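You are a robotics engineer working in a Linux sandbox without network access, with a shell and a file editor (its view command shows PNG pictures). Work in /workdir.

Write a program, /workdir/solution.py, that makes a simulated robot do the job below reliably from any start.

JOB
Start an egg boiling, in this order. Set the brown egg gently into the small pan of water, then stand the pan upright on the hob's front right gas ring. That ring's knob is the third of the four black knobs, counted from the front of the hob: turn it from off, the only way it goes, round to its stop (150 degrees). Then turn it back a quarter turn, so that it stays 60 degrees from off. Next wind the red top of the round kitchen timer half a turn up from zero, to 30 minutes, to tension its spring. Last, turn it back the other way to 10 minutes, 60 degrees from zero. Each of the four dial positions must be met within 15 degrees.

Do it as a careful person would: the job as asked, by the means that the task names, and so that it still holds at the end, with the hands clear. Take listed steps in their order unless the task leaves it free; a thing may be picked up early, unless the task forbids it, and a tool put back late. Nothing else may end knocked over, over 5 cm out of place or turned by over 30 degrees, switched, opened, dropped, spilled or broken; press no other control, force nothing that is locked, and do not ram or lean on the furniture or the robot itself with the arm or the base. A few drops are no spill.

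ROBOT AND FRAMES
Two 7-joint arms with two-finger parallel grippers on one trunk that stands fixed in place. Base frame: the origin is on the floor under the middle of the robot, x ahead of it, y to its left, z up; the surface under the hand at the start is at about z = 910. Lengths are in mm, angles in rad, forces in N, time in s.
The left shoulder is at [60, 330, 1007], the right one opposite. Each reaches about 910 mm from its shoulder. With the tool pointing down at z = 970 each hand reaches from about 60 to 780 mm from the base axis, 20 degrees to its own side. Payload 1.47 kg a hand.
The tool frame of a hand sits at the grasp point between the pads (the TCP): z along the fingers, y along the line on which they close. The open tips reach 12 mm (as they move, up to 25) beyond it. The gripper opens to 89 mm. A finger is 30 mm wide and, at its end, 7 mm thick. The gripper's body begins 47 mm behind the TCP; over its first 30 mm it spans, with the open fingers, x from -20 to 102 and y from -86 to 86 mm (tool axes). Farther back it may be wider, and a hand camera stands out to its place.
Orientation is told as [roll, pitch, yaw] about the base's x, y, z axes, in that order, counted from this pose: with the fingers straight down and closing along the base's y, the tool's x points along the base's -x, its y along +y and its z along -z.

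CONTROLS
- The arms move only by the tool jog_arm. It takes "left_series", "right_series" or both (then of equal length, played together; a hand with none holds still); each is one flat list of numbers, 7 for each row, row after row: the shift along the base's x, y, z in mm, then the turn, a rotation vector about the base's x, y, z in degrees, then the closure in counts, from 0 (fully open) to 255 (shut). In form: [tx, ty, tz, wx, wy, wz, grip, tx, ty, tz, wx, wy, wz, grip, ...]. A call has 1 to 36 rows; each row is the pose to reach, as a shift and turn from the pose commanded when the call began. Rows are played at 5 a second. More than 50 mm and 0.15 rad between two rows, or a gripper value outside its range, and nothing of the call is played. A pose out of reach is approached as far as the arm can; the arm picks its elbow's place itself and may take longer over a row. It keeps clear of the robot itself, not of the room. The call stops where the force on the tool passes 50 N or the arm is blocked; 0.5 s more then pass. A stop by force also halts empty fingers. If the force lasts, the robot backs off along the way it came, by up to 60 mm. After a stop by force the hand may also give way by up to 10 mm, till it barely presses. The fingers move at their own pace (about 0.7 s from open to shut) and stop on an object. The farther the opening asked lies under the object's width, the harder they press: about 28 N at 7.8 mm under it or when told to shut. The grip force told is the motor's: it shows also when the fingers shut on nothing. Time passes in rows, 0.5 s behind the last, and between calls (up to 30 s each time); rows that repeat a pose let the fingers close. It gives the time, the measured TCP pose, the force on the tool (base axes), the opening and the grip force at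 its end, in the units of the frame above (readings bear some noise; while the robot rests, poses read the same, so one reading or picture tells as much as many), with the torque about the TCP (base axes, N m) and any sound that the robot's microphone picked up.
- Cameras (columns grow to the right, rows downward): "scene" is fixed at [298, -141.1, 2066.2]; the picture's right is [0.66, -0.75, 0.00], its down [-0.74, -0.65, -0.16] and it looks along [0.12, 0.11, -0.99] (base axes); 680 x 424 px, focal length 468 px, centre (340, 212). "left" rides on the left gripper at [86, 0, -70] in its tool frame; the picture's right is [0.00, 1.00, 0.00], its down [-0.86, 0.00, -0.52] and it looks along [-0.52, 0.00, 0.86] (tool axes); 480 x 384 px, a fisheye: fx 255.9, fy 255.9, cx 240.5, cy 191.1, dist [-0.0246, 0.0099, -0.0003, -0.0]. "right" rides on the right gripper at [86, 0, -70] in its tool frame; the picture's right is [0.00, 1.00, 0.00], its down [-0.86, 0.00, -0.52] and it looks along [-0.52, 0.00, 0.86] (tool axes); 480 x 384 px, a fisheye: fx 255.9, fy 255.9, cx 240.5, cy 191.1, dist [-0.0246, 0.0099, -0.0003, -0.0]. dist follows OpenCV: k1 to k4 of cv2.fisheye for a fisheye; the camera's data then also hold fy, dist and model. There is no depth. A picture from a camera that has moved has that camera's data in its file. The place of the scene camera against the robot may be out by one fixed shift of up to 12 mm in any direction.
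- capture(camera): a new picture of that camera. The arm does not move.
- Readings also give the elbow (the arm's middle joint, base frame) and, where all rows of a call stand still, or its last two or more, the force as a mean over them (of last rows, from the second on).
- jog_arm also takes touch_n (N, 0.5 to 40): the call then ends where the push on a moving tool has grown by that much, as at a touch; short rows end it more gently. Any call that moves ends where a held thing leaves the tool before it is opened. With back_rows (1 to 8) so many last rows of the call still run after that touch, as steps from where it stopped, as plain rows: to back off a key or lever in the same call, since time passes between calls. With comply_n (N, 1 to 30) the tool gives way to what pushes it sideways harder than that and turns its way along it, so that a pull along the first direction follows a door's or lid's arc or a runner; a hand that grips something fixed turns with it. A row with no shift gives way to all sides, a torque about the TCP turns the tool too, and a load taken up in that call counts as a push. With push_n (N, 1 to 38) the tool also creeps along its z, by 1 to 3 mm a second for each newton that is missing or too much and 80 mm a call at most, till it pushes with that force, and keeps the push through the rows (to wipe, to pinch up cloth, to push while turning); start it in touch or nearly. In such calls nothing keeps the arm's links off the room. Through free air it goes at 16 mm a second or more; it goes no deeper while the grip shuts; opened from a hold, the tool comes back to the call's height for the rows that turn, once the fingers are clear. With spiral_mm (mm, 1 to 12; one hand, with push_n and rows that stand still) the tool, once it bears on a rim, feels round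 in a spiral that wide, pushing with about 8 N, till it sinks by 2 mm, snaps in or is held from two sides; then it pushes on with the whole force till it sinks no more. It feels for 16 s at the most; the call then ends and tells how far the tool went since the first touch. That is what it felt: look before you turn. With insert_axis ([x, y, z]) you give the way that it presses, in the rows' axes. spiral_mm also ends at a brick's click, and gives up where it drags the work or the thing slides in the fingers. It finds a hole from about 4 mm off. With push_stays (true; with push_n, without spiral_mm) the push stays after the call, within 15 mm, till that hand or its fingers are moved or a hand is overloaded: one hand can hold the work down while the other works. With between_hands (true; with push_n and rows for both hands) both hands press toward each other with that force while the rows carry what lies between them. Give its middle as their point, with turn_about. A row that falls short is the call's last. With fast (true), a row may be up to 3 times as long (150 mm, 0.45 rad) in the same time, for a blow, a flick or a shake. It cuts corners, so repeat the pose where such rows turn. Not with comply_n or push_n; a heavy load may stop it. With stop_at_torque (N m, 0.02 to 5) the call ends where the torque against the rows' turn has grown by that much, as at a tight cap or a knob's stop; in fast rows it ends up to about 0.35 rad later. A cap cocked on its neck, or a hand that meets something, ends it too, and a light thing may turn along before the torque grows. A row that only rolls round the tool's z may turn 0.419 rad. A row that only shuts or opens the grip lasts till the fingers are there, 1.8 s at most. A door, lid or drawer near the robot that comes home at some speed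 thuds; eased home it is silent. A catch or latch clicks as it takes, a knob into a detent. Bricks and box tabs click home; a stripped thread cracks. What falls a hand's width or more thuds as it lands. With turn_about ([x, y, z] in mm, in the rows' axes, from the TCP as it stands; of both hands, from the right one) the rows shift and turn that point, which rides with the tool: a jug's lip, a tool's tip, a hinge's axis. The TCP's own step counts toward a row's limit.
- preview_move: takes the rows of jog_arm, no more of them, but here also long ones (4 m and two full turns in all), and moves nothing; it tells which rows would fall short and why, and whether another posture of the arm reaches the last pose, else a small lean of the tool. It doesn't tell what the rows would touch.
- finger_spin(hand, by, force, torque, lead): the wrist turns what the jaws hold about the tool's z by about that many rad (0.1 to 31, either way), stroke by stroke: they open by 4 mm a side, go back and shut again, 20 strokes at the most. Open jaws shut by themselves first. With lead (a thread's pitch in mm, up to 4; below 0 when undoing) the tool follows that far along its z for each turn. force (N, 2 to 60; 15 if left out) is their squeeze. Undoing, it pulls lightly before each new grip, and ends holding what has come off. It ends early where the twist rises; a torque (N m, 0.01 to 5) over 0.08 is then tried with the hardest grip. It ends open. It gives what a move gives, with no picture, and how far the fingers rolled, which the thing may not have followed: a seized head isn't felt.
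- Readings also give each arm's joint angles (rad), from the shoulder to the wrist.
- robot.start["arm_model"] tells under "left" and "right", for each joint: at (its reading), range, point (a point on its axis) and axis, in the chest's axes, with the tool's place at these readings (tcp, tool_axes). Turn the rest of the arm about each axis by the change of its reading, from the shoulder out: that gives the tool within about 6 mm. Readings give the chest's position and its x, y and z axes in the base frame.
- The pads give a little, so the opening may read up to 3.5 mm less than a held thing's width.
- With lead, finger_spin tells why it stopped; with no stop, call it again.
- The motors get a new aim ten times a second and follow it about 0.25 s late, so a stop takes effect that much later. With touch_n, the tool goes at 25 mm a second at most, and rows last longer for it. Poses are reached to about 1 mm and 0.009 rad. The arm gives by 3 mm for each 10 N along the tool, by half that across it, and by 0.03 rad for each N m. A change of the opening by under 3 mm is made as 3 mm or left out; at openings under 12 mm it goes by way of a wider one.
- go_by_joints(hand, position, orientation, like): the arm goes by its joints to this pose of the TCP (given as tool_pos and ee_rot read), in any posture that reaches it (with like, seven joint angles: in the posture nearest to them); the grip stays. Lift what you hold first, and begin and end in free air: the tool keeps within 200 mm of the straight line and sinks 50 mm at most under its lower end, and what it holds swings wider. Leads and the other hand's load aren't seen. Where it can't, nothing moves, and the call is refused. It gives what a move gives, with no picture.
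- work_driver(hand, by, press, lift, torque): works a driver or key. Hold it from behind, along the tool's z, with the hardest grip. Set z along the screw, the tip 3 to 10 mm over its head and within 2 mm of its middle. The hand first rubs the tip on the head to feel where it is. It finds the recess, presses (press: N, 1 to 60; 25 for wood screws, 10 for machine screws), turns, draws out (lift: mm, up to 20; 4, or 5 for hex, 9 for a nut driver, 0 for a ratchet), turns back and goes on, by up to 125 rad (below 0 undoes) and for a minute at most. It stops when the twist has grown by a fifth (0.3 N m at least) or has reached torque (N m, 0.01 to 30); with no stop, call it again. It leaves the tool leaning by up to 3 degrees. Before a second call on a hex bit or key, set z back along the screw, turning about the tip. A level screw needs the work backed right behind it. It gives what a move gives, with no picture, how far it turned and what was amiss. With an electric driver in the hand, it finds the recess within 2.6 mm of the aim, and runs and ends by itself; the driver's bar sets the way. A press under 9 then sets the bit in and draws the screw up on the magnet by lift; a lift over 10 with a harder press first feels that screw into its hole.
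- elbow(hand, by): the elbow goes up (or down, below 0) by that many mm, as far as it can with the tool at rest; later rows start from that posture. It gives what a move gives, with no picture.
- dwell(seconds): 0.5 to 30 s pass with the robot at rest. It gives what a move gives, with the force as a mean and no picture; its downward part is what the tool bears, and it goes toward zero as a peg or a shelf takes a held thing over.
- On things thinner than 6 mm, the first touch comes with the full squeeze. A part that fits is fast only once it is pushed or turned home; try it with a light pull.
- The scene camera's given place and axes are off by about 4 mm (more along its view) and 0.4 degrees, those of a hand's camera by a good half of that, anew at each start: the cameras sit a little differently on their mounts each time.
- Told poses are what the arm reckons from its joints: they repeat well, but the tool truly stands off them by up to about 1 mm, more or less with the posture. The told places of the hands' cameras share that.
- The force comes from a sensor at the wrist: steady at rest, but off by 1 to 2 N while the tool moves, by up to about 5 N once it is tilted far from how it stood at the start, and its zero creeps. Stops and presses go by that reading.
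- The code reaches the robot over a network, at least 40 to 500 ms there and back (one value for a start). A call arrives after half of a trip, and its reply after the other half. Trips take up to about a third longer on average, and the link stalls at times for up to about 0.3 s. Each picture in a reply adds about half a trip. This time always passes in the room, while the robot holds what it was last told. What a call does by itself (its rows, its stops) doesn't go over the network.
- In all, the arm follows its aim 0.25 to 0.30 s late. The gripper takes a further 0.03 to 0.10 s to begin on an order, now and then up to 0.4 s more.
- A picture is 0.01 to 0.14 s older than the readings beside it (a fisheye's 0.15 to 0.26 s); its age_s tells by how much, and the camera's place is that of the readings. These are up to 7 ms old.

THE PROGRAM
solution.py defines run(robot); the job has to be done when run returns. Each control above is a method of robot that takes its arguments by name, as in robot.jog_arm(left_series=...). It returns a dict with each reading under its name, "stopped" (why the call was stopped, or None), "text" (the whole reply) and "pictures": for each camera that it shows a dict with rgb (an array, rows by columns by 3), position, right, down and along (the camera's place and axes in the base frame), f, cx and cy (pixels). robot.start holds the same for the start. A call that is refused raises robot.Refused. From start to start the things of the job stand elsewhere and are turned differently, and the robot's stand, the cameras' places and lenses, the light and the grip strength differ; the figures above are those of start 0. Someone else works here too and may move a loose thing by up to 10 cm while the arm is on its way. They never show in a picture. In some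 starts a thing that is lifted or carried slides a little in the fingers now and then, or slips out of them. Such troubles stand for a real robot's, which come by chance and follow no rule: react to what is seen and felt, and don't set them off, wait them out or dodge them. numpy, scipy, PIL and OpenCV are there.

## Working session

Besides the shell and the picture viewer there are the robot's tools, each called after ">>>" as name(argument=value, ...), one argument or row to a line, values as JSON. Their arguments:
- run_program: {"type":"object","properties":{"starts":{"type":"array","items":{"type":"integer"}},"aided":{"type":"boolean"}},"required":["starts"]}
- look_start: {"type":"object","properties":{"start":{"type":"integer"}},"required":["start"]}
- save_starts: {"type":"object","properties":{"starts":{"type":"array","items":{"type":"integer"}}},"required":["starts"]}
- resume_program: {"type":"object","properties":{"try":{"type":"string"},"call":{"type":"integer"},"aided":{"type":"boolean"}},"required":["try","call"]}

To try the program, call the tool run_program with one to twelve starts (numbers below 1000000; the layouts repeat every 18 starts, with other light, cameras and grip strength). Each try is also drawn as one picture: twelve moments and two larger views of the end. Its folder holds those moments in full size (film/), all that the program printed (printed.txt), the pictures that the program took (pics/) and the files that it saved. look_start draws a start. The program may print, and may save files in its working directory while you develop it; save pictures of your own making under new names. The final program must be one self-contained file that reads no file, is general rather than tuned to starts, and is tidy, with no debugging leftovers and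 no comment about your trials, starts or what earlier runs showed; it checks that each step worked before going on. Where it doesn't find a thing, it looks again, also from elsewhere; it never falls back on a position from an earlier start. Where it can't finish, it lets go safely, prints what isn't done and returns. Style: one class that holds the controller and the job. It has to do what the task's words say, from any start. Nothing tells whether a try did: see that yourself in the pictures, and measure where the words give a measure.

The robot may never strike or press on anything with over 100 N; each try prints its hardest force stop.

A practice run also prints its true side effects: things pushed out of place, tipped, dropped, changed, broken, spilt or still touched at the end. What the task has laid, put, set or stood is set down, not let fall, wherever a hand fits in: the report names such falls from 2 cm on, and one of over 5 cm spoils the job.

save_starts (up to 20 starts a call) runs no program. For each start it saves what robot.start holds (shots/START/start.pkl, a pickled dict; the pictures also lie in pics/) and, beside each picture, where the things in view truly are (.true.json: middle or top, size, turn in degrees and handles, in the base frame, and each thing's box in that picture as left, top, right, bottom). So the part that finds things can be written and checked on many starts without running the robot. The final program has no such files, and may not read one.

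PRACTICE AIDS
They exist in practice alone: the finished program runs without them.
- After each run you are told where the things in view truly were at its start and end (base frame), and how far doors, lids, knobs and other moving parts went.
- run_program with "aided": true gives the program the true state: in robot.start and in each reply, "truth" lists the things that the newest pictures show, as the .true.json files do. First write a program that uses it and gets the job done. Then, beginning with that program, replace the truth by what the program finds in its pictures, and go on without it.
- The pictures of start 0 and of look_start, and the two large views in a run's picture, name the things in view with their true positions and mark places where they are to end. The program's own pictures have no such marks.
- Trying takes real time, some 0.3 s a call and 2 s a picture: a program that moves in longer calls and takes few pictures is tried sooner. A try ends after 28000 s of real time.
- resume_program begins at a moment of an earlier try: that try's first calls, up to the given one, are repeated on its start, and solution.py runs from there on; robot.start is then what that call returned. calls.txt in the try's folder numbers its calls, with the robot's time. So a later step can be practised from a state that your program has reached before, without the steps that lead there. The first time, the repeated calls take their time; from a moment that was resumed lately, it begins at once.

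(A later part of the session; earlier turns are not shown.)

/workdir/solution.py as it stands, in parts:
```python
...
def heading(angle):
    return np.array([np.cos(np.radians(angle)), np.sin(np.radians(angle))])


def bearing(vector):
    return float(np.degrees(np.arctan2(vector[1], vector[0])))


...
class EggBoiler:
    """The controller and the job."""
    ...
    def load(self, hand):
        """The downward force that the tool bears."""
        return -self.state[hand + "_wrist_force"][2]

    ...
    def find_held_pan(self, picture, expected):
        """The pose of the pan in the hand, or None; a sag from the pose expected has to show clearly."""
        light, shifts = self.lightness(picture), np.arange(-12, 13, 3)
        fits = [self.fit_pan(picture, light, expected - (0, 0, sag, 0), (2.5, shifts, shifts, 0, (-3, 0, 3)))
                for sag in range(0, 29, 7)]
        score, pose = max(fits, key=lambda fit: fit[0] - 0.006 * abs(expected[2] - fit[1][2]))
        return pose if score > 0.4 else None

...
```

>>> run_program(
  starts=[58,59,61,63,64,65],
)

```text
start 58: the program ran to its end; ended at 232 s after 127 calls; force stops 0; side effects: none; picture: runs/035_start58/film.png
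truly, at the start (base frame, mm): egg middle [408.0, -216.0, 929.0], turned 47.0 degrees; milk pan top [543.0, -237.0, 915.0], turned -7.0 degrees; milk pan middle [617.0, -250.0, 959.0], turned -7.0 degrees; front right gas ring top [530.0, 280.0, 953.0], turned -90.0 degrees; front right hob knob middle [600.0, 112.0, 929.0], turned to 0.0 degrees (shut 0.0, open 150.0); dial middle [550.0, -30.0, 958.0], turned to 0.0 degrees (shut 0.0, open 355.0); front left hob knob middle [460.0, 112.0, 929.0], turned to 0.0 degrees (shut 0.0, open 150.0); back left hob knob middle [530.0, 112.0, 929.0], turned to 0.0 degrees (shut 0.0, open 150.0); kitchen timer middle [550.0, -30.0, 927.0], turned 125.0 degrees; cork middle [420.0, -320.0, 928.0], turned -90.0 degrees; back right hob knob middle [670.0, 112.0, 929.0], turned to 0.0 degrees (shut 0.0, open 150.0); right pan support middle [650.0, 280.0, 935.0], turned -90.0 degrees
truly, at the end (base frame, mm): egg middle [529.0, 292.0, 977.0], turned -89.0 degrees; milk pan top [534.0, 283.0, 958.0], turned -144.0 degrees; milk pan middle [471.0, 242.0, 1002.0], turned -144.0 degrees; front right gas ring top [530.0, 280.0, 953.0], turned -90.0 degrees; front right hob knob middle [600.0, 112.0, 929.0], turned to 60.7 degrees (shut 0.0, open 150.0); dial middle [550.0, -30.0, 958.0], turned to 64.1 degrees (shut 0.0, open 355.0); cork middle [420.0, -320.0, 928.0], turned -90.0 degrees; left pan support middle [650.0, 525.0, 935.0], turned -90.0 degrees
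truly, parts that move: front right hob knob turns from 0 (shut) to 150 (open) degrees: 0 at the start, 0 to 149.6 on the way, 60.7 at the end; dial turns from 0 (shut) to 355 (open) degrees: 0 at the start, 0 to 179 on the way, 64.1 at the end; front left hob knob turns from 0 (shut) to 150 (open) degrees: 0 at the start, 0 to 0 on the way, 0 at the end; back left hob knob turns from 0 (shut) to 150 (open) degrees: 0 at the start, 0 to 0 on the way, 0 at the end; back right hob knob turns from 0 (shut) to 150 (open) degrees: 0 at the start, 0 to 0 on the way, 0 at the end; oven temperature dial turns from 0 (shut) to 250 (open) degrees: 0 at the start, 0 to 0 on the way, 0 at the end; oven function dial turns from 0 (shut) to 160 (open) degrees: 45 at the start, 45 to 45 on the way, 45 at the end; dishwasher door turns from 0 (shut) to 88 (open) degrees: -0 at the start, -0 to -0 on the way, -0 at the end
Done: the egg is in the pan on the ring, the gas is on and the timer runs.

start 59: the program ran to its end; ended at 332 s after 171 calls; force stops 0; side effects: none; picture: runs/035_start59/film.png
truly, at the start (base frame, mm): egg middle [448.0, -194.0, 929.0], turned -111.0 degrees; milk pan top [540.0, -280.0, 915.0], turned -90.0 degrees; milk pan middle [536.0, -355.0, 959.0], turned -90.0 degrees; front right gas ring top [480.0, 230.0, 953.0], turned -90.0 degrees; front right hob knob middle [550.0, 62.0, 929.0], turned to 0.0 degrees (shut 0.0, open 150.0); dial middle [610.0, -148.0, 958.0], turned to 0.0 degrees (shut 0.0, open 355.0); front left hob knob middle [410.0, 62.0, 929.0], turned to 0.0 degrees (shut 0.0, open 150.0); cork middle [370.0, -370.0, 928.0], turned -90.0 degrees; back left hob knob middle [480.0, 62.0, 929.0],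 turned to 0.0 degrees (shut 0.0, open 150.0); kitchen timer middle [610.0, -148.0, 927.0], turned -167.0 degrees; back right hob knob middle [620.0, 62.0, 929.0], turned to 0.0 degrees (shut 0.0, open 150.0)
truly, at the end (base frame, mm): egg middle [489.0, 231.0, 978.0], turned -173.0 degrees; milk pan top [484.0, 231.0, 958.0], turned -145.0 degrees; milk pan middle [421.0, 191.0, 1002.0], turned -145.0 degrees; front right gas ring top [480.0, 230.0, 953.0], turned -90.0 degrees; front right hob knob middle [550.0, 62.0, 929.0], turned to 59.9 degrees (shut 0.0, open 150.0); dial middle [603.0, -148.0, 958.0], turned to 57.0 degrees (shut 0.0, open 355.0); cork middle [370.0, -370.0, 928.0], turned -90.0 degrees; air fryer timer dial middle [478.0, 835.0, 1140.0], turned to 0.0 degrees (shut 0.0, open 270.0); left pan support middle [600.0, 475.0, 935.0], turned -90.0 degrees; kitchen timer middle [603.0, -148.0, 927.0], turned -169.0 degrees
truly, parts that move: front right hob knob turns from 0 (shut) to 150 (open) degrees: 0 at the start, 0 to 149.1 on the way, 59.9 at the end; dial turns from 0 (shut) to 355 (open) degrees: 0 at the start, 0 to 171.1 on the way, 57 at the end; front left hob knob turns from 0 (shut) to 150 (open) degrees: 0 at the start, 0 to 0 on the way, 0 at the end; back left hob knob turns from 0 (shut) to 150 (open) degrees: 0 at the start, 0 to 0 on the way, 0 at the end; back right hob knob turns from 0 (shut) to 150 (open) degrees: 0 at the start, 0 to 0 on the way, 0 at the end; oven temperature dial turns from 0 (shut) to 250 (open) degrees: 0 at the start, 0 to 0 on the way, 0 at the end; oven function dial turns from 0 (shut) to 160 (open) degrees: 45 at the start, 45 to 45 on the way, 45 at the end; air fryer timer dial turns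 from 0 (shut) to 270 (open) degrees: 0 at the start, 0 to 0 on the way, 0 at the end
Done: the egg is in the pan on the ring, the gas is on and the timer runs.

start 61: the program ran to its end; ended at 225 s after 120 calls; force stops 0; side effects: none; picture: runs/035_start61/film.png
truly, at the start (base frame, mm): egg middle [477.0, -138.0, 930.0], turned 158.0 degrees; milk pan top [590.0, -230.0, 915.0], turned -90.0 degrees; milk pan middle [586.0, -305.0, 959.0], turned -90.0 degrees; front right gas ring top [530.0, 280.0, 953.0], turned -90.0 degrees; front right hob knob middle [600.0, 112.0, 929.0], turned to 0.0 degrees (shut 0.0, open 150.0); dial middle [590.0, -98.0, 958.0], turned to 0.0 degrees (shut 0.0, open 355.0); cork middle [420.0, -320.0, 928.0], turned -90.0 degrees; kitchen timer middle [590.0, -98.0, 927.0], turned -23.0 degrees; front left hob knob middle [460.0, 112.0, 929.0], turned to 0.0 degrees (shut 0.0, open 150.0); back left hob knob middle [530.0, 112.0, 929.0], turned to 0.0 degrees (shut 0.0, open 150.0)
truly, at the end (base frame, mm): egg middle [532.0, 305.0, 977.0], turned 145.0 degrees; milk pan top [532.0, 285.0, 958.0], turned -145.0 degrees; milk pan middle [469.0, 246.0, 1002.0], turned -145.0 degrees; front right gas ring top [530.0, 280.0, 953.0], turned -90.0 degrees; front right hob knob middle [600.0, 112.0, 929.0], turned to 60.4 degrees (shut 0.0, open 150.0); dial middle [588.0, -99.0, 958.0], turned to 64.5 degrees (shut 0.0, open 355.0); cork middle [420.0, -320.0, 928.0], turned -90.0 degrees; left pan support middle [650.0, 525.0, 935.0], turned -90.0 degrees; air fryer timer dial middle [528.0, 885.0, 1140.0], turned to 0.0 degrees (shut 0.0, open 270.0); kitchen timer middle [588.0, -99.0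, 927.0], turned -22.0 degrees
truly, parts that move: front right hob knob turns from 0 (shut) to 150 (open) degrees: 0 at the start, 0 to 149.3 on the way, 60.4 at the end; dial turns from 0 (shut) to 355 (open) degrees: 0 at the start, 0 to 176.2 on the way, 64.5 at the end; front left hob knob turns from 0 (shut) to 150 (open) degrees: 0 at the start, 0 to 0 on the way, 0 at the end; back left hob knob turns from 0 (shut) to 150 (open) degrees: 0 at the start, 0 to 0 on the way, 0 at the end; oven temperature dial turns from 0 (shut) to 250 (open) degrees: 0 at the start, 0 to 0 on the way, 0 at the end; back right hob knob turns from 0 (shut) to 150 (open) degrees: 0 at the start, 0 to 0 on the way, 0 at the end; oven function dial turns from 0 (shut) to 160 (open) degrees: 45 at the start, 45 to 45 on the way, 45 at the end; air fryer timer dial turns from 0 (shut) to 270 (open) degrees: 0 at the start, 0 to 0 on the way, 0 at the end
Done: the egg is in the pan on the ring, the gas is on and the timer runs.

start 63: the program ran to its end; ended at 219 s after 119 calls; force stops 0; side effects: none; picture: runs/035_start63/film.png
truly, at the start (base frame, mm): egg middle [357.0, -239.0, 929.0], turned -1.0 degrees; milk pan top [643.0, -250.0, 915.0], turned -116.0 degrees; milk pan middle [607.0, -316.0, 959.0], turned -116.0 degrees; front right gas ring top [530.0, 280.0, 953.0], turned -90.0 degrees; front right hob knob middle [600.0, 112.0, 929.0], turned to 0.0 degrees (shut 0.0, open 150.0); dial middle [411.0, -67.0, 958.0], turned to 0.0 degrees (shut 0.0, open 355.0); front left hob knob middle [460.0, 112.0, 929.0], turned to 0.0 degrees (shut 0.0, open 150.0); back left hob knob middle [530.0, 112.0, 929.0], turned to 0.0 degrees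 (shut 0.0, open 150.0); kitchen timer middle [411.0, -67.0, 927.0], turned 61.0 degrees; cork middle [420.0, -320.0, 928.0], turned -90.0 degrees; oven temperature dial middle [340.0, 265.0, 819.0], turned to 0.0 degrees (shut 0.0, open 250.0); back right hob knob middle [670.0, 112.0, 929.0], turned to 0.0 degrees (shut 0.0, open 150.0); right pan support middle [650.0, 280.0, 935.0], turned -90.0 degrees
truly, at the end (base frame, mm): egg middle [524.0, 276.0, 977.0], turned -35.0 degrees; milk pan top [529.0, 277.0, 958.0], turned -146.0 degrees; milk pan middle [465.0, 237.0, 1002.0], turned -146.0 degrees; front right gas ring top [530.0, 280.0, 953.0], turned -90.0 degrees; front right hob knob middle [600.0, 112.0, 929.0], turned to 61.7 degrees (shut 0.0, open 150.0); dial middle [411.0, -71.0, 958.0], turned to 62.0 degrees (shut 0.0, open 355.0); cork middle [420.0, -320.0, 928.0], turned -90.0 degrees; kitchen timer middle [411.0, -71.0, 927.0], turned 60.0 degrees; left pan support middle [650.0, 525.0, 935.0], turned -90.0 degrees; air fryer timer dial middle [528.0, 885.0, 1140.0], turned to 0.0 degrees (shut 0.0, open 270.0)
truly, parts that move: front right hob knob turns from 0 (shut) to 150 (open) degrees: 0 at the start, 0 to 149.3 on the way, 61.7 at the end; dial turns from 0 (shut) to 355 (open) degrees: 0 at the start, 0 to 178.5 on the way, 62 at the end; front left hob knob turns from 0 (shut) to 150 (open) degrees: 0 at the start, 0 to 0 on the way, 0 at the end; back left hob knob turns from 0 (shut) to 150 (open) degrees: 0 at the start, 0 to 0 on the way, 0 at the end; oven temperature dial turns from 0 (shut) to 250 (open) degrees: 0 at the start, 0 to 0 on the way, 0 at the end; back right hob knob turns from 0 (shut) to 150 (open)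 degrees: 0 at the start, 0 to 0 on the way, 0 at the end; oven function dial turns from 0 (shut) to 160 (open) degrees: 45 at the start, 45 to 45 on the way, 45 at the end; dishwasher door turns from 0 (shut) to 88 (open) degrees: -0 at the start, -0 to -0 on the way, -0 at the end
Done: the egg is in the pan on the ring, the gas is on and the timer runs.

start 64: the program ran to its end; ended at 254 s after 135 calls; force stops 0; side effects: none; picture: runs/035_start64/film.png
truly, at the start (base frame, mm): egg middle [496.0, -178.0, 929.0], turned 114.0 degrees; milk pan top [592.0, -258.0, 915.0], turned -23.0 degrees; milk pan middle [660.0, -290.0, 959.0], turned -23.0 degrees; front right gas ring top [530.0, 280.0, 953.0], turned -90.0 degrees; front right hob knob middle [600.0, 112.0, 929.0], turned to 0.0 degrees (shut 0.0, open 150.0); dial middle [608.0, -107.0, 958.0], turned to 0.0 degrees (shut 0.0, open 355.0); cork middle [420.0, -320.0, 928.0], turned -90.0 degrees; front left hob knob middle [460.0, 112.0, 929.0], turned to 0.0 degrees (shut 0.0, open 150.0); kitchen timer middle [608.0, -107.0, 927.0], turned 156.0 degrees; back left hob knob middle [530.0, 112.0, 929.0], turned to 0.0 degrees (shut 0.0, open 150.0)
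truly, at the end (base frame, mm): egg middle [531.0, 272.0, 977.0], turned -28.0 degrees; milk pan top [536.0, 274.0, 958.0], turned -146.0 degrees; milk pan middle [472.0, 236.0, 1002.0], turned -146.0 degrees; front right gas ring top [530.0, 280.0, 953.0], turned -90.0 degrees; front right hob knob middle [600.0, 112.0, 929.0], turned to 60.9 degrees (shut 0.0, open 150.0); dial middle [605.0, -109.0, 958.0], turned to 62.9 degrees (shut 0.0, open 355.0); cork middle [420.0, -320.0, 928.0], turned -90.0 degrees; left pan support middle [650.0, 525.0, 935.0], turned -90.0 degrees; kitchen timer middle [605.0, -109.0, 927.0], turned 156.0 degrees
truly, parts that move: front right hob knob turns from 0 (shut) to 150 (open) degrees: 0 at the start, 0 to 150 on the way, 60.9 at the end; dial turns from 0 (shut) to 355 (open) degrees: 0 at the start, 0 to 175.5 on the way, 62.9 at the end; front left hob knob turns from 0 (shut) to 150 (open) degrees: 0 at the start, 0 to 0 on the way, 0 at the end; back left hob knob turns from 0 (shut) to 150 (open) degrees: 0 at the start, 0 to 0 on the way, 0 at the end; oven temperature dial turns from 0 (shut) to 250 (open) degrees: 0 at the start, 0 to 0 on the way, 0 at the end; back right hob knob turns from 0 (shut) to 150 (open) degrees: 0 at the start, 0 to 0 on the way, 0 at the end; oven function dial turns from 0 (shut) to 160 (open) degrees: 45 at the start, 45 to 45 on the way, 45 at the end
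Done: the egg is in the pan on the ring, the gas is on and the timer runs.

start 65: the program ran to its end; ended at 252 s after 116 calls; force stops 0; side effects: none; picture: runs/035_start65/film.png
truly, at the start (base frame, mm): egg middle [306.0, -225.0, 929.0], turned -11.0 degrees; milk pan top [540.0, -230.0, 915.0], turned -90.0 degrees; milk pan middle [536.0, -305.0, 959.0], turned -90.0 degrees; front right gas ring top [480.0, 280.0, 953.0], turned -90.0 degrees; front right hob knob middle [550.0, 112.0, 929.0], turned to 0.0 degrees (shut 0.0, open 150.0); dial middle [510.0, -32.0, 958.0], turned to 0.0 degrees (shut 0.0, open 355.0); front left hob knob middle [410.0, 112.0, 929.0], turned to 0.0 degrees (shut 0.0, open 150.0); back left hob knob middle [480.0, 112.0, 929.0], turned to 0.0 degrees (shut 0.0, open 150.0); cork middle [370.0, -320.0, 928.0], turned -90.0 degrees; kitchen timer middle [510.0, -32.0, 927.0], turned -78.0 degrees
truly, at the end (base frame, mm): egg middle [473.0, 288.0, 977.0], turned -61.0 degrees; milk pan top [476.0, 282.0, 958.0], turned -144.0 degrees; milk pan middle [413.0, 241.0, 1002.0], turned -144.0 degrees; front right gas ring top [480.0, 280.0, 953.0], turned -90.0 degrees; front right hob knob middle [550.0, 112.0, 929.0], turned to 60.4 degrees (shut 0.0, open 150.0); dial middle [508.0, -34.0, 958.0], turned to 57.6 degrees (shut 0.0, open 355.0); cork middle [370.0, -320.0, 928.0], turned -90.0 degrees; left pan support middle [600.0, 525.0, 935.0], turned -90.0 degrees; right pan support middle [600.0, 280.0, 935.0], turned -90.0 degrees; kitchen timer middle [508.0, -34.0, 927.0], turned -78.0 degrees
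truly, parts that move: front right hob knob turns from 0 (shut) to 150 (open) degrees: 0 at the start, 0 to 149.6 on the way, 60.4 at the end; dial turns from 0 (shut) to 355 (open) degrees: 0 at the start, 0 to 178.6 on the way, 57.6 at the end; front left hob knob turns from 0 (shut) to 150 (open) degrees: 0 at the start, 0 to 0 on the way, 0 at the end; back left hob knob turns from 0 (shut) to 150 (open) degrees: 0 at the start, 0 to 0 on the way, 0 at the end; oven temperature dial turns from 0 (shut) to 250 (open) degrees: 0 at the start, 0 to 0 on the way, 0 at the end; back right hob knob turns from 0 (shut) to 150 (open) degrees: 0 at the start, 0 to 0 on the way, 0 at the end; oven function dial turns from 0 (shut) to 160 (open) degrees: 45 at the start, 45 to 45 on the way, 45 at the end; dishwasher door turns from 0 (shut) to 88 (open) degrees: -0 at the start, -0 to -0 on the way, -0 at the end
Done: the egg is in the pan on the ring, the gas is on and the timer runs.
```

```bash
cd /workdir; diff solution.py dev/clean_v3.py && echo same; ls runs/035_start59; cat runs/035_start59/printed.txt; wc -l runs/035_start59/calls.txt; cut -c1-170 runs/035_start59/calls.txt | sed -n 1,200p | awk '{print}' | cut -c1-110 | tail -110
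```

```text
same
calls.txt
film
film.png
pics
printed.txt
solution.py
Done: the egg is in the pan on the ring, the gas is on and the timer runs.
171 runs/035_start59/calls.txt
62 127.5 s jog_arm
63 127.8 s capture
64 131.6 s jog_arm
65 132.0 s capture
66 134.9 s jog_arm
67 135.2 s capture
68 138.5 s jog_arm
69 138.9 s capture
70 142.0 s jog_arm
71 142.3 s capture
72 144.1 s jog_arm
73 146.2 s jog_arm
74 149.1 s jog_arm
75 150.4 s jog_arm
76 154.7 s jog_arm
77 156.8 s jog_arm
78 158.1 s jog_arm
79 158.5 s capture
80 161.7 s jog_arm
81 164.8 s jog_arm
82 165.2 s capture
83 166.8 s jog_arm
84 169.3 s jog_arm
85 171.3 s jog_arm
86 171.6 s capture
87 176.7 s jog_arm
88 181.3 s jog_arm
89 181.7 s capture
90 185.7 s jog_arm
91 186.1 s capture
92 188.0 s jog_arm
93 190.5 s jog_arm
94 190.9 s capture
95 193.4 s jog_arm
96 197.9 s jog_arm
97 199.3 s jog_arm
98 203.4 s jog_arm
99 205.6 s jog_arm
100 207.1 s jog_arm
101 207.4 s capture
102 208.9 s jog_arm
103 211.0 s jog_arm
104 213.0 s jog_arm
105 214.8 s jog_arm
106 216.1 s jog_arm
107 217.7 s jog_arm
108 219.2 s jog_arm
109 220.9 s jog_arm
110 222.6 s jog_arm
111 225.1 s jog_arm
112 226.8 s jog_arm
113 228.1 s jog_arm
114 229.6 s jog_arm
115 231.2 s jog_arm
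116 232.9 s jog_arm
117 234.8 s jog_arm
118 236.5 s jog_arm
119 238.3 s jog_arm
120 239.6 s jog_arm
121 241.1 s jog_arm
122 242.6 s jog_arm
123 244.3 s jog_arm
124 245.8 s jog_arm
125 247.4 s jog_arm
126 249.4 s jog_arm
127 252.3 s jog_arm
128 255.3 s jog_arm
129 257.4 s jog_arm
130 258.9 s jog_arm
131 259.2 s capture
132 261.0 s jog_arm
133 263.1 s jog_arm
134 267.3 s jog_arm
135 269.4 s jog_arm
136 270.9 s jog_arm
137 271.3 s capture
138 276.0 s jog_arm
139 278.1 s jog_arm
140 280.0 s jog_arm
141 281.7 s jog_arm
142 283.1 s jog_arm
143 284.3 s jog_arm
144 286.9 s jog_arm
145 288.4 s jog_arm
146 290.1 s jog_arm
147 291.6 s jog_arm
148 294.2 s jog_arm
149 294.6 s capture
150 297.3 s jog_arm
151 297.6 s capture
152 299.1 s jog_arm
153 301.2 s jog_arm
154 302.9 s jog_arm
155 304.6 s jog_arm
156 305.9 s jog_arm
157 308.5 s jog_arm
158 310.0 s jog_arm
159 311.7 s jog_arm
160 313.5 s jog_arm
161 315.2 s jog_arm
162 317.0 s jog_arm
163 318.3 s jog_arm
164 319.6 s jog_arm
165 320.9 s jog_arm
166 322.4 s jog_arm
167 324.3 s jog_arm
168 325.8 s jog_arm
169 327.6 s jog_arm
170 327.9 s capture
171 332.0 s jog_arm
```

View /workdir/runs/035_start59/film.png

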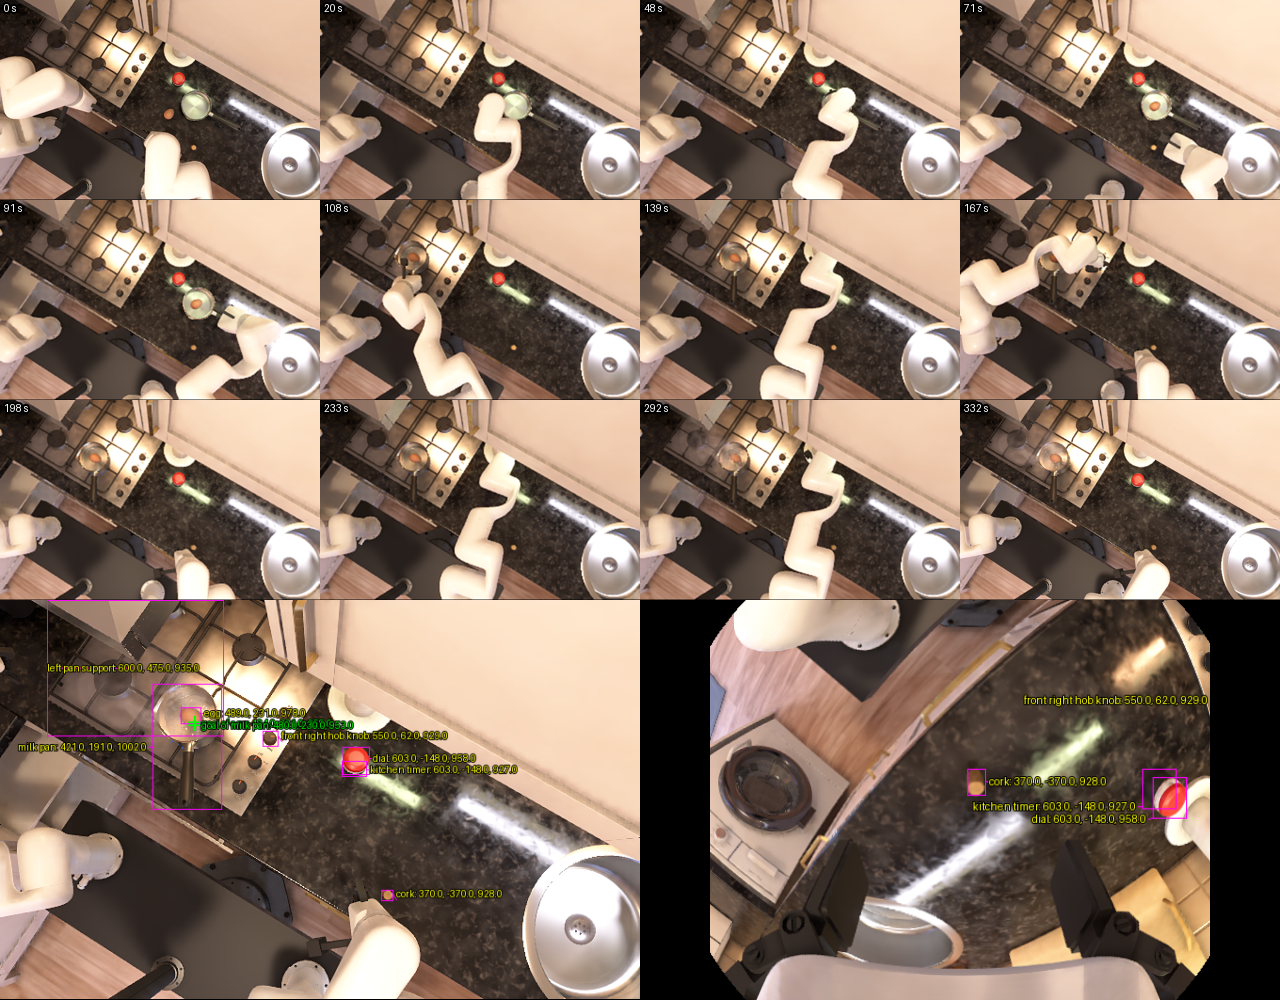

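>>> run_program(
  starts=[66,68,69,70,71],
)

```text
start 66: the program ran to its end; ended at 244 s after 120 calls; force stops 0; side effects: none; picture: runs/036_start66/film.png
truly, at the start (base frame, mm): egg middle [406.0, -225.0, 929.0], turned 90.0 degrees; milk pan top [566.0, -216.0, 915.0], turned -80.0 degrees; milk pan middle [575.0, -290.0, 959.0], turned -80.0 degrees; front right gas ring top [530.0, 280.0, 953.0], turned -90.0 degrees; front right hob knob middle [600.0, 112.0, 929.0], turned to 0.0 degrees (shut 0.0, open 150.0); dial middle [394.0, -31.0, 958.0], turned to 0.0 degrees (shut 0.0, open 355.0); front left hob knob middle [460.0, 112.0, 929.0], turned to 0.0 degrees (shut 0.0, open 150.0); back left hob knob middle [530.0, 112.0, 929.0], turned to 0.0 degrees (shut 0.0, open 150.0); kitchen timer middle [394.0, -31.0, 927.0], turned 78.0 degrees; cork middle [420.0, -320.0, 928.0], turned -90.0 degrees; oven temperature dial middle [340.0, 265.0, 819.0], turned to 0.0 degrees (shut 0.0, open 250.0); right pan support middle [650.0, 280.0, 935.0], turned -90.0 degrees
truly, at the end (base frame, mm): egg middle [531.0, 276.0, 977.0], turned 22.0 degrees; milk pan top [529.0, 278.0, 958.0], turned -145.0 degrees; milk pan middle [466.0, 238.0, 1002.0], turned -145.0 degrees; front right gas ring top [530.0, 280.0, 953.0], turned -90.0 degrees; front right hob knob middle [600.0, 112.0, 929.0], turned to 60.6 degrees (shut 0.0, open 150.0); dial middle [389.0, -32.0, 958.0], turned to 57.9 degrees (shut 0.0, open 355.0); cork middle [420.0, -320.0, 928.0], turned -90.0 degrees; kitchen timer middle [389.0, -32.0, 927.0], turned 77.0 degrees; left pan support middle [650.0, 525.0, 935.0], turned -90.0 degrees
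truly, parts that move: front right hob knob turns from 0 (shut) to 150 (open) degrees: 0 at the start, 0 to 149.9 on the way, 60.6 at the end; dial turns from 0 (shut) to 355 (open) degrees: 0 at the start, 0 to 180 on the way, 57.9 at the end; front left hob knob turns from 0 (shut) to 150 (open) degrees: 0 at the start, 0 to 0 on the way, 0 at the end; back left hob knob turns from 0 (shut) to 150 (open) degrees: 0 at the start, 0 to 0 on the way, 0 at the end; oven temperature dial turns from 0 (shut) to 250 (open) degrees: 0 at the start, 0 to 0 on the way, 0 at the end; back right hob knob turns from 0 (shut) to 150 (open) degrees: 0 at the start, 0 to 0 on the way, 0 at the end; oven function dial turns from 0 (shut) to 160 (open) degrees: 45 at the start, 45 to 45 on the way, 45 at the end; dishwasher door turns from 0 (shut) to 88 (open) degrees: -0 at the start, -0 to -0 on the way, -0 at the end
Done: the egg is in the pan on the ring, the gas is on and the timer runs.

start 68: the program ran to its end; ended at 282 s after 144 calls; force stops 0; side effects: none; picture: runs/036_start68/film.png
truly, at the start (base frame, mm): egg middle [421.0, -131.0, 929.0], turned 173.0 degrees; milk pan top [581.0, -253.0, 915.0], turned 7.0 degrees; milk pan middle [656.0, -247.0, 959.0], turned 7.0 degrees; front right gas ring top [530.0, 280.0, 953.0], turned -90.0 degrees; front right hob knob middle [600.0, 112.0, 929.0], turned to 0.0 degrees (shut 0.0, open 150.0); dial middle [649.0, -82.0, 958.0], turned to 0.0 degrees (shut 0.0, open 355.0); cork middle [420.0, -320.0, 928.0], turned -90.0 degrees; front left hob knob middle [460.0, 112.0, 929.0], turned to 0.0 degrees (shut 0.0, open 150.0); back left hob knob middle [530.0, 112.0, 929.0], turned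 to 0.0 degrees (shut 0.0, open 150.0); kitchen timer middle [649.0, -82.0, 927.0], turned -109.0 degrees; oven temperature dial middle [340.0, 265.0, 819.0], turned to 0.0 degrees (shut 0.0, open 250.0); right pan support middle [650.0, 280.0, 935.0], turned -90.0 degrees; back right hob knob middle [670.0, 112.0, 929.0], turned to 0.0 degrees (shut 0.0, open 150.0)
truly, at the end (base frame, mm): egg middle [524.0, 292.0, 977.0], turned -1.0 degrees; milk pan top [528.0, 287.0, 958.0], turned -144.0 degrees; milk pan middle [465.0, 246.0, 1002.0], turned -144.0 degrees; front right gas ring top [530.0, 280.0, 953.0], turned -90.0 degrees; front right hob knob middle [600.0, 112.0, 929.0], turned to 60.0 degrees (shut 0.0, open 150.0); dial middle [644.0, -85.0, 958.0], turned to 59.6 degrees (shut 0.0, open 355.0); cork middle [420.0, -320.0, 928.0], turned -90.0 degrees; left pan support middle [650.0, 525.0, 935.0], turned -90.0 degrees; air fryer timer dial middle [528.0, 885.0, 1140.0], turned to 0.0 degrees (shut 0.0, open 270.0)
truly, parts that move: front right hob knob turns from 0 (shut) to 150 (open) degrees: 0 at the start, 0 to 149.9 on the way, 60 at the end; dial turns from 0 (shut) to 355 (open) degrees: 0 at the start, 0 to 175.5 on the way, 59.6 at the end; front left hob knob turns from 0 (shut) to 150 (open) degrees: 0 at the start, 0 to 0 on the way, 0 at the end; back left hob knob turns from 0 (shut) to 150 (open) degrees: 0 at the start, 0 to 0 on the way, 0 at the end; oven temperature dial turns from 0 (shut) to 250 (open) degrees: 0 at the start, 0 to 0 on the way, 0 at the end; back right hob knob turns from 0 (shut) to 150 (open) degrees: 0 at the start, 0 to 0 on the way, 0 at the end; oven function dial turns from 0 (shut) to 160 (open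) degrees: 45 at the start, 45 to 45 on the way, 45 at the end; air fryer timer dial turns from 0 (shut) to 270 (open) degrees: 0 at the start, 0 to 0 on the way, 0 at the end
Done: the egg is in the pan on the ring, the gas is on and the timer runs.

start 69: the program ran to its end; ended at 211 s after 119 calls; force stops 0; side effects: none; picture: runs/036_start69/film.png
truly, at the start (base frame, mm): egg middle [356.0, -119.0, 929.0], turned -139.0 degrees; milk pan top [624.0, -252.0, 915.0], turned -178.0 degrees; milk pan middle [549.0, -251.0, 959.0], turned -178.0 degrees; front right gas ring top [480.0, 280.0, 953.0], turned -90.0 degrees; front right hob knob middle [550.0, 112.0, 929.0], turned to 0.0 degrees (shut 0.0, open 150.0); dial middle [432.0, -31.0, 958.0], turned to 0.0 degrees (shut 0.0, open 355.0); cork middle [370.0, -320.0, 928.0], turned -90.0 degrees; kitchen timer middle [432.0, -31.0, 927.0], turned 86.0 degrees; front left hob knob middle [410.0, 112.0, 929.0], turned to 0.0 degrees (shut 0.0, open 150.0); back left hob knob middle [480.0, 112.0, 929.0], turned to 0.0 degrees (shut 0.0, open 150.0); hood light button middle [417.0, 353.0, 1640.0], slid to -0.0 (shut 0.0, open 2.0)
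truly, at the end (base frame, mm): egg middle [466.0, 278.0, 977.0], turned -103.0 degrees; milk pan top [478.0, 279.0, 958.0], turned -145.0 degrees; milk pan middle [415.0, 239.0, 1002.0], turned -145.0 degrees; front right gas ring top [480.0, 280.0, 953.0], turned -90.0 degrees; front right hob knob middle [550.0, 112.0, 929.0], turned to 59.9 degrees (shut 0.0, open 150.0); dial middle [428.0, -33.0, 958.0], turned to 65.0 degrees (shut 0.0, open 355.0); cork middle [370.0, -320.0, 928.0], turned -90.0 degrees; left pan support middle [600.0, 525.0, 935.0], turned -90.0 degrees; air fryer timer dial middle [478.0, 885.0, 1140.0], turned to 0.0 degrees (shut 0.0, open 270.0); kitchen timer middle [428.0, -33.0, 927.0], turned 86.0 degrees; right pan support middle [600.0, 280.0, 935.0], turned -90.0 degrees
truly, parts that move: front right hob knob turns from 0 (shut) to 150 (open) degrees: 0 at the start, 0 to 149.2 on the way, 59.9 at the end; dial turns from 0 (shut) to 355 (open) degrees: 0 at the start, 0 to 175.3 on the way, 65 at the end; front left hob knob turns from 0 (shut) to 150 (open) degrees: 0 at the start, 0 to 0 on the way, 0 at the end; back left hob knob turns from 0 (shut) to 150 (open) degrees: 0 at the start, 0 to 0 on the way, 0 at the end; hood light button slides from 0 (shut) to 2 (open) mm: -0 at the start, -0 to -0 on the way, -0 at the end; oven temperature dial turns from 0 (shut) to 250 (open) degrees: 0 at the start, 0 to 0 on the way, 0 at the end; back right hob knob turns from 0 (shut) to 150 (open) degrees: 0 at the start, 0 to 0 on the way, 0 at the end; dishwasher door turns from 0 (shut) to 88 (open) degrees: -0 at the start, -0 to -0 on the way, -0 at the end
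Done: the egg is in the pan on the ring, the gas is on and the timer runs.

start 70: the program ran to its end; ended at 239 s after 118 calls; force stops 0; side effects: none; picture: runs/036_start70/film.png
truly, at the start (base frame, mm): egg middle [442.0, -167.0, 931.0], turned -105.0 degrees; milk pan top [590.0, -280.0, 915.0], turned -90.0 degrees; milk pan middle [586.0, -355.0, 959.0], turned -90.0 degrees; front right gas ring top [530.0, 230.0, 953.0], turned -90.0 degrees; front right hob knob middle [600.0, 62.0, 929.0], turned to 0.0 degrees (shut 0.0, open 150.0); dial middle [406.0, -124.0, 958.0], turned to 0.0 degrees (shut 0.0, open 355.0); cork middle [420.0, -370.0, 928.0], turned -90.0 degrees; kitchen timer middle [406.0, -124.0, 927.0], turned -60.0 degrees; front left hob knob middle [460.0, 62.0, 929.0], turned to 0.0 degrees (shut 0.0, open 150.0); back left hob knob middle [530.0, 62.0, 929.0], turned to 0.0 degrees (shut 0.0, open 150.0); hood light button middle [467.0, 303.0, 1640.0], slid to -0.0 (shut 0.0, open 2.0); kitchen roll middle [800.0, -83.0, 1042.0], turned -90.0 degrees; hood high speed button middle [467.0, 323.0, 1640.0], slid to -0.0 (shut 0.0, open 2.0)
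truly, at the end (base frame, mm): egg middle [505.0, 231.0, 977.0], turned -153.0 degrees; milk pan top [527.0, 228.0, 958.0], turned -146.0 degrees; milk pan middle [463.0, 189.0, 1002.0], turned -146.0 degrees; front right gas ring top [530.0, 230.0, 953.0], turned -90.0 degrees; front right hob knob middle [600.0, 62.0, 929.0], turned to 59.9 degrees (shut 0.0, open 150.0); dial middle [403.0, -124.0, 958.0], turned to 59.7 degrees (shut 0.0, open 355.0); cork middle [420.0, -370.0, 928.0], turned -90.0 degrees; kitchen timer middle [403.0, -124.0, 927.0], turned -60.0 degrees; air fryer timer dial middle [528.0, 835.0, 1140.0], turned to 0.0 degrees (shut 0.0, open 270.0); left pan support middle [650.0, 475.0, 935.0], turned -90.0 degrees
truly, parts that move: front right hob knob turns from 0 (shut) to 150 (open) degrees: 0 at the start, 0 to 149.1 on the way, 59.9 at the end; dial turns from 0 (shut) to 355 (open) degrees: 0 at the start, 0 to 178.4 on the way, 59.7 at the end; front left hob knob turns from 0 (shut) to 150 (open) degrees: 0 at the start, 0 to 0 on the way, 0 at the end; back left hob knob turns from 0 (shut) to 150 (open) degrees: 0 at the start, 0 to 0 on the way, 0 at the end; hood light button slides from 0 (shut) to 2 (open) mm: -0 at the start, -0 to -0 on the way, -0 at the end; hood high speed button slides from 0 (shut) to 2 (open) mm: -0 at the start, -0 to -0 on the way, -0 at the end; oven temperature dial turns from 0 (shut) to 250 (open) degrees: 0 at the start, 0 to 0 on the way, 0 at the end; oven function dial turns from 0 (shut) to 160 (open) degrees: 45 at the start, 45 to 45 on the way, 45 at the end
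Done: the egg is in the pan on the ring, the gas is on and the timer runs.

start 71: the program ran to its end; ended at 198 s after 116 calls; force stops 0; side effects: none; picture: runs/036_start71/film.png
truly, at the start (base frame, mm): egg middle [397.0, -139.0, 930.0], turned 160.0 degrees; milk pan top [564.0, -196.0, 915.0], turned -89.0 degrees; milk pan middle [562.0, -271.0, 959.0], turned -89.0 degrees; front right gas ring top [530.0, 280.0, 953.0], turned -90.0 degrees; front right hob knob middle [600.0, 112.0, 929.0], turned to 0.0 degrees (shut 0.0, open 150.0); dial middle [430.0, -237.0, 958.0], turned to 0.0 degrees (shut 0.0, open 355.0); front left hob knob middle [460.0, 112.0, 929.0], turned to 0.0 degrees (shut 0.0, open 150.0); kitchen timer middle [430.0, -237.0, 927.0], turned 177.0 degrees; back left hob knob middle [530.0, 112.0, 929.0], turned to 0.0 degrees (shut 0.0, open 150.0); cork middle [420.0, -320.0, 928.0], turned -90.0 degrees; oven temperature dial middle [340.0, 265.0, 819.0], turned to 0.0 degrees (shut 0.0, open 250.0); right pan support middle [650.0, 280.0, 935.0], turned -90.0 degrees; back right hob knob middle [670.0, 112.0, 929.0], turned to 0.0 degrees (shut 0.0, open 150.0)
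truly, at the end (base frame, mm): egg middle [531.0, 285.0, 978.0], turned 106.0 degrees; milk pan top [528.0, 285.0, 958.0], turned -144.0 degrees; milk pan middle [465.0, 245.0, 1002.0], turned -144.0 degrees; front right gas ring top [530.0, 280.0, 953.0], turned -90.0 degrees; front right hob knob middle [600.0, 112.0, 929.0], turned to 60.7 degrees (shut 0.0, open 150.0); dial middle [428.0, -241.0, 958.0], turned to 62.3 degrees (shut 0.0, open 355.0); cork middle [420.0, -320.0, 928.0], turned -90.0 degrees; kitchen timer middle [428.0, -241.0, 927.0], turned 176.0 degrees; left pan support middle [650.0, 525.0, 935.0], turned -90.0 degrees
truly, parts that move: front right hob knob turns from 0 (shut) to 150 (open) degrees: 0 at the start, 0 to 149.7 on the way, 60.7 at the end; dial turns from 0 (shut) to 355 (open) degrees: 0 at the start, 0 to 175.6 on the way, 62.3 at the end; front left hob knob turns from 0 (shut) to 150 (open) degrees: 0 at the start, 0 to 0 on the way, 0 at the end; back left hob knob turns from 0 (shut) to 150 (open) degrees: 0 at the start, 0 to 0 on the way, 0 at the end; oven temperature dial turns from 0 (shut) to 250 (open) degrees: 0 at the start, 0 to 0 on the way, 0 at the end; back right hob knob turns from 0 (shut) to 150 (open) degrees: 0 at the start, 0 to 0 on the way, 0 at the end; oven function dial turns from 0 (shut) to 160 (open) degrees: 45 at the start, 45 to 45 on the way, 45 at the end
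Done: the egg is in the pan on the ring, the gas is on and the timer runs.
```

>>> run_program(
  starts=[56],
)

```text
start 56: the simulator could not run this start; take another
```

```bash
cd /workdir; diff solution.py dev/clean_v3.py && echo same; ls runs/035_start58/pics | head -8; cat $(ls runs/035_start58/pics/*.json | sed -n 5p) | head -c 700; echo
python3 - <<'E'
import glob,json,os,numpy as np
for d in sorted(glob.glob('runs/035_*')+glob.glob('runs/036_*')):
    out=[]
    for f in sorted(glob.glob(d+'/pics/*.json')):
        if 'true' in f or 'scene' in f: continue
        j=json.load(open(f))
        p=j.get('position')
        n=os.path.basename(f)[:-5]
        if n.startswith('000'): continue
        out.append(f"{n.split('_')[0].lstrip('0')}{n.split('_')[1][0]}:{int(p[2])}")
    print(d[5:],len(out),' '.join(out))
E
```

```text
same
000_left.json
000_left.png
000_right.json
000_right.png
000_scene.json
000_scene.png
002_left.json
002_left.png
{"position": [254.9, -149.9, 1290.3], "right": [0.0012, 1.0, -0.0003], "down": [0.8567, -0.0009, 0.5158], "along": [0.5158, -0.001, -0.8567], "f": 255.9, "cx": 240.5, "cy": 191.1, "fy": 255.9, "dist": [-0.0246, 0.0099, -0.0003, -0.0], "model": "fisheye", "age_s": 0.222}
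035_start58 33 2l:1270 6r:1290 9r:1194 11r:1117 15r:1011 22r:1105 35r:1194 40r:1119 51r:1194 54r:1291 56r:1153 60r:1084 67r:1078 70r:1080 72r:1133 75r:1132 82r:1191 86r:1290 89r:1050 91r:1050 94r:1084 96r:1085 102l:1101 106l:1100 110l:1015 114l:1015 117l:1015 120l:1118 125r:1084 138r:1050 140r:1050 142r:1084 155r:1049
035_start59 33 2l:1270 6r:1290 10r:1193 13r:1118 17r:1011 23r:1103 36r:1194 40r:1290 45r:1153 49r:1083 56r:1079 60r:1121 64r:1085 66r:1140 69r:1136 77r:1197 81r:1290 84r:1050 86r:1049 88r:1085 91r:1083 101l:1101 104l:1101 109l:1016 113l:1015 115l:1016 119l:1118 127r:1085 162r:1050 168r:1085 182r:1049 184r:1084 205r:1050
035_start61 32 2l:1271 6r:1290 9r:1194 11r:1118 15r:1011 22r:1103 34r:1193 37r:1290 42r:1153 46r:1083 53r:1078 56r:1080 58r:1079 61r:1135 63r:1133 71r:1196 75r:1291 78r:1050 80r:1049 83r:1050 85r:1084 88r:1084 95l:1101 99l:1101 103l:1014 107l:1015 109l:1015 113l:1118 118r:1084 131r:1050 133r:1084 146r:1050
035_start63 33 2l:1271 6r:1290 9r:1194 11r:1119 15r:1011 20r:1104 31r:1193 34r:1290 39r:1154 42r:1083 50r:1079 53r:1079 55r:1079 57r:1133 60r:1132 68r:1192 72r:1290 74r:1050 76r:1050 79r:1049 82r:1049 84r:1084 87r:1084 93l:1102 97l:1102 101l:1015 105l:1015 108l:1015 111l:1119 116r:1085 129r:1049 131r:1085 144r:1050
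035_start64 33 2l:1270 6r:1290 10r:1194 12r:1117 16r:1011 23r:1104 36r:1192 41r:1120 54r:1193 58r:1290 63r:1153 67r:1084 74r:1077 78r:1111 81r:1081 84r:1133 86r:1132 94r:1192 98r:1290 100r:1050 102r:1051 105r:1084 107r:1084 113l:1101 117l:1101 121l:1015 125l:1015 128l:1016 131l:1118 136r:1084 150r:1048 152r:1085 165r:1049
035_start65 30 2l:1271 6r:1290 9r:1193 11r:1118 15r:1011 21r:1104 34r:1193 37r:1291 42r:1154 46r:1083 53r:1079 57r:1081 59r:1083 62r:1137 65r:1136 73r:1193 77r:1290 79r:1050 82r:1084 84r:1085 91l:1101 94l:1101 99l:1015 103l:1015 105l:1016 109l:1118 114r:1084 128r:1050 130r:1084 144r:1049
036_start66 33 2l:1270 6r:1290 9r:1194 11r:1118 16r:1010 22r:1104 34r:1194 37r:1290 42r:1154 46r:1083 53r:1078 56r:1081 58r:1080 61r:1134 63r:1135 71r:1196 75r:1291 78r:1049 80r:1050 83r:1049 85r:1050 88r:1085 90r:1084 96l:1101 100l:1101 105l:1015 109l:1014 111l:1015 114l:1118 119r:1084 132r:1049 134r:1085 148r:1050
036_start68 33 2l:1270 6r:1290 9r:1193 11r:1118 15r:1011 22r:1105 34r:1193 39r:1119 53r:1194 56r:1291 61r:1154 65r:1084 72r:1078 75r:1078 77r:1079 79r:1133 82r:1133 90r:1191 94r:1291 96r:1049 98r:1085 101r:1084 107l:1101 111l:1101 115l:1015 119l:1015 121l:1015 125l:1118 130r:1083 151r:1050 153r:1049 156r:1085 175r:1050
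036_start69 33 2l:1270 6r:1290 9r:1193 11r:1119 15r:1011 20r:1105 31r:1194 34r:1291 38r:1153 41r:1082 49r:1081 51r:1079 54r:1081 57r:1134 60r:1134 67r:1193 71r:1291 74r:1050 76r:1050 79r:1049 81r:1050 84r:1084 86r:1084 93l:1101 96l:1102 101l:1016 105l:1016 107l:1016 110l:1118 115r:1084 129r:1049 131r:1084 144r:1048
036_start70 30 2l:1270 6r:1290 10r:1194 13r:1118 17r:1012 25r:1105 38r:1194 42r:1290 47r:1154 51r:1084 58r:1080 61r:1083 63r:1083 66r:1137 68r:1137 76r:1193 80r:1290 83r:1050 85r:1084 88r:1085 94l:1102 98l:1101 102l:1016 106l:1016 108l:1016 112l:1119 117r:1084 130r:1049 132r:1084 144r:1049
036_start71 31 2l:1270 6r:1290 8r:1194 11r:1118 15r:1011 21r:1104 32r:1194 35r:1290 40r:1154 43r:1084 50r:1078 53r:1079 55r:1079 57r:1133 60r:1133 67r:1191 71r:1290 74r:1050 76r:1049 79r:1084 81r:1084 88l:1101 91l:1101 96l:1015 100l:1015 103l:1016 106l:1118 111r:1085 125r:1049 127r:1085 140r:1049
```

```bash
cd /workdir; cat > /tmp/sag.py <<'E'
import glob,json,os,sys,numpy as np,cv2
sys.path.insert(0,'/workdir')
import solution as S
class R: start={}
for d in sorted(glob.glob('runs/035_*')+glob.glob('runs/036_*')):
    pics=[]
    for f in sorted(glob.glob(d+'/pics/*_right.json')):
        if os.path.basename(f).startswith('000'): continue
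        j=json.load(open(f)); j={k:(np.array(v) if k in('position','right','down','along') else v) for k,v in j.items()}
        j['rgb']=cv2.imread(f[:-5]+'.png')[...,::-1].copy(); pics.append(j)
    k=[i for i,p in enumerate(pics) if abs(p['position'][2]-1153.5)<3][0]
    b=S.EggBoiler(R); b.held='pan'; out=[]
    for p in pics[k+2:]:
        if p['position'][2]>1180: break
        y=p['right']; x=-0.857*p['down']-0.516*p['along']; z=-0.516*p['down']+0.857*p['along']
        tcp=p['position']-86*x+70*z; yaw=S.bearing(y[:2])-90
        exp=np.array([*(tcp[:2]-S.HANDLE_GRIP_R*S.heading(yaw)),tcp[2]-52+S.PAN_HEIGHT,yaw])
        pose=b.find_held_pan(p,exp)
        out.append(None if pose is None else (int(tcp[2]),round(float(exp[2]-pose[2]),1)))
    print(d[5:],out)
E
python3 /tmp/sag.py; rm -rf __pycache__
```

```text
035_start58 [(975, -3.0), (976, -3.0), (1030, -3.0), (1029, -3.0)]
035_start59 [(976, -1.5), (1018, 5.5), (981, 4.0), (1036, 4.0), (1032, 4.5)]
035_start61 [(974, -3.0), (977, -3.0), (976, -1.5), (1031, -1.5), (1030, 2.5)]
035_start63 [(975, -1.5), (976, -1.5), (976, -3.0), (1030, -1.5), (1029, -1.5)]
035_start64 [(974, -1.5), (1007, -1.5), (978, -3.0), (1029, -1.5), (1029, -1.5)]
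035_start65 [(975, 2.5), (978, 2.5), (979, 3.0), (1033, 2.5), (1032, 1.5)]
036_start66 [(974, 1.5), (978, 1.5), (977, 1.5), (1030, 1.5), (1031, 8.5)]
036_start68 [(975, -3.0), (975, -3.0), (976, -4.5), (1029, -3.0), (1029, -3.0)]
036_start69 [(977, -1.5), (976, -1.5), (977, -1.5), (1030, -1.5), (1030, -1.5)]
036_start70 [(976, 1.5), (980, 3.0), (979, 3.0), (1033, 4.5), (1033, 3.0)]
036_start71 [(974, 0.0), (976, 0.0), (975, 0.0), (1030, 1.5), (1029, 0.0)]
```

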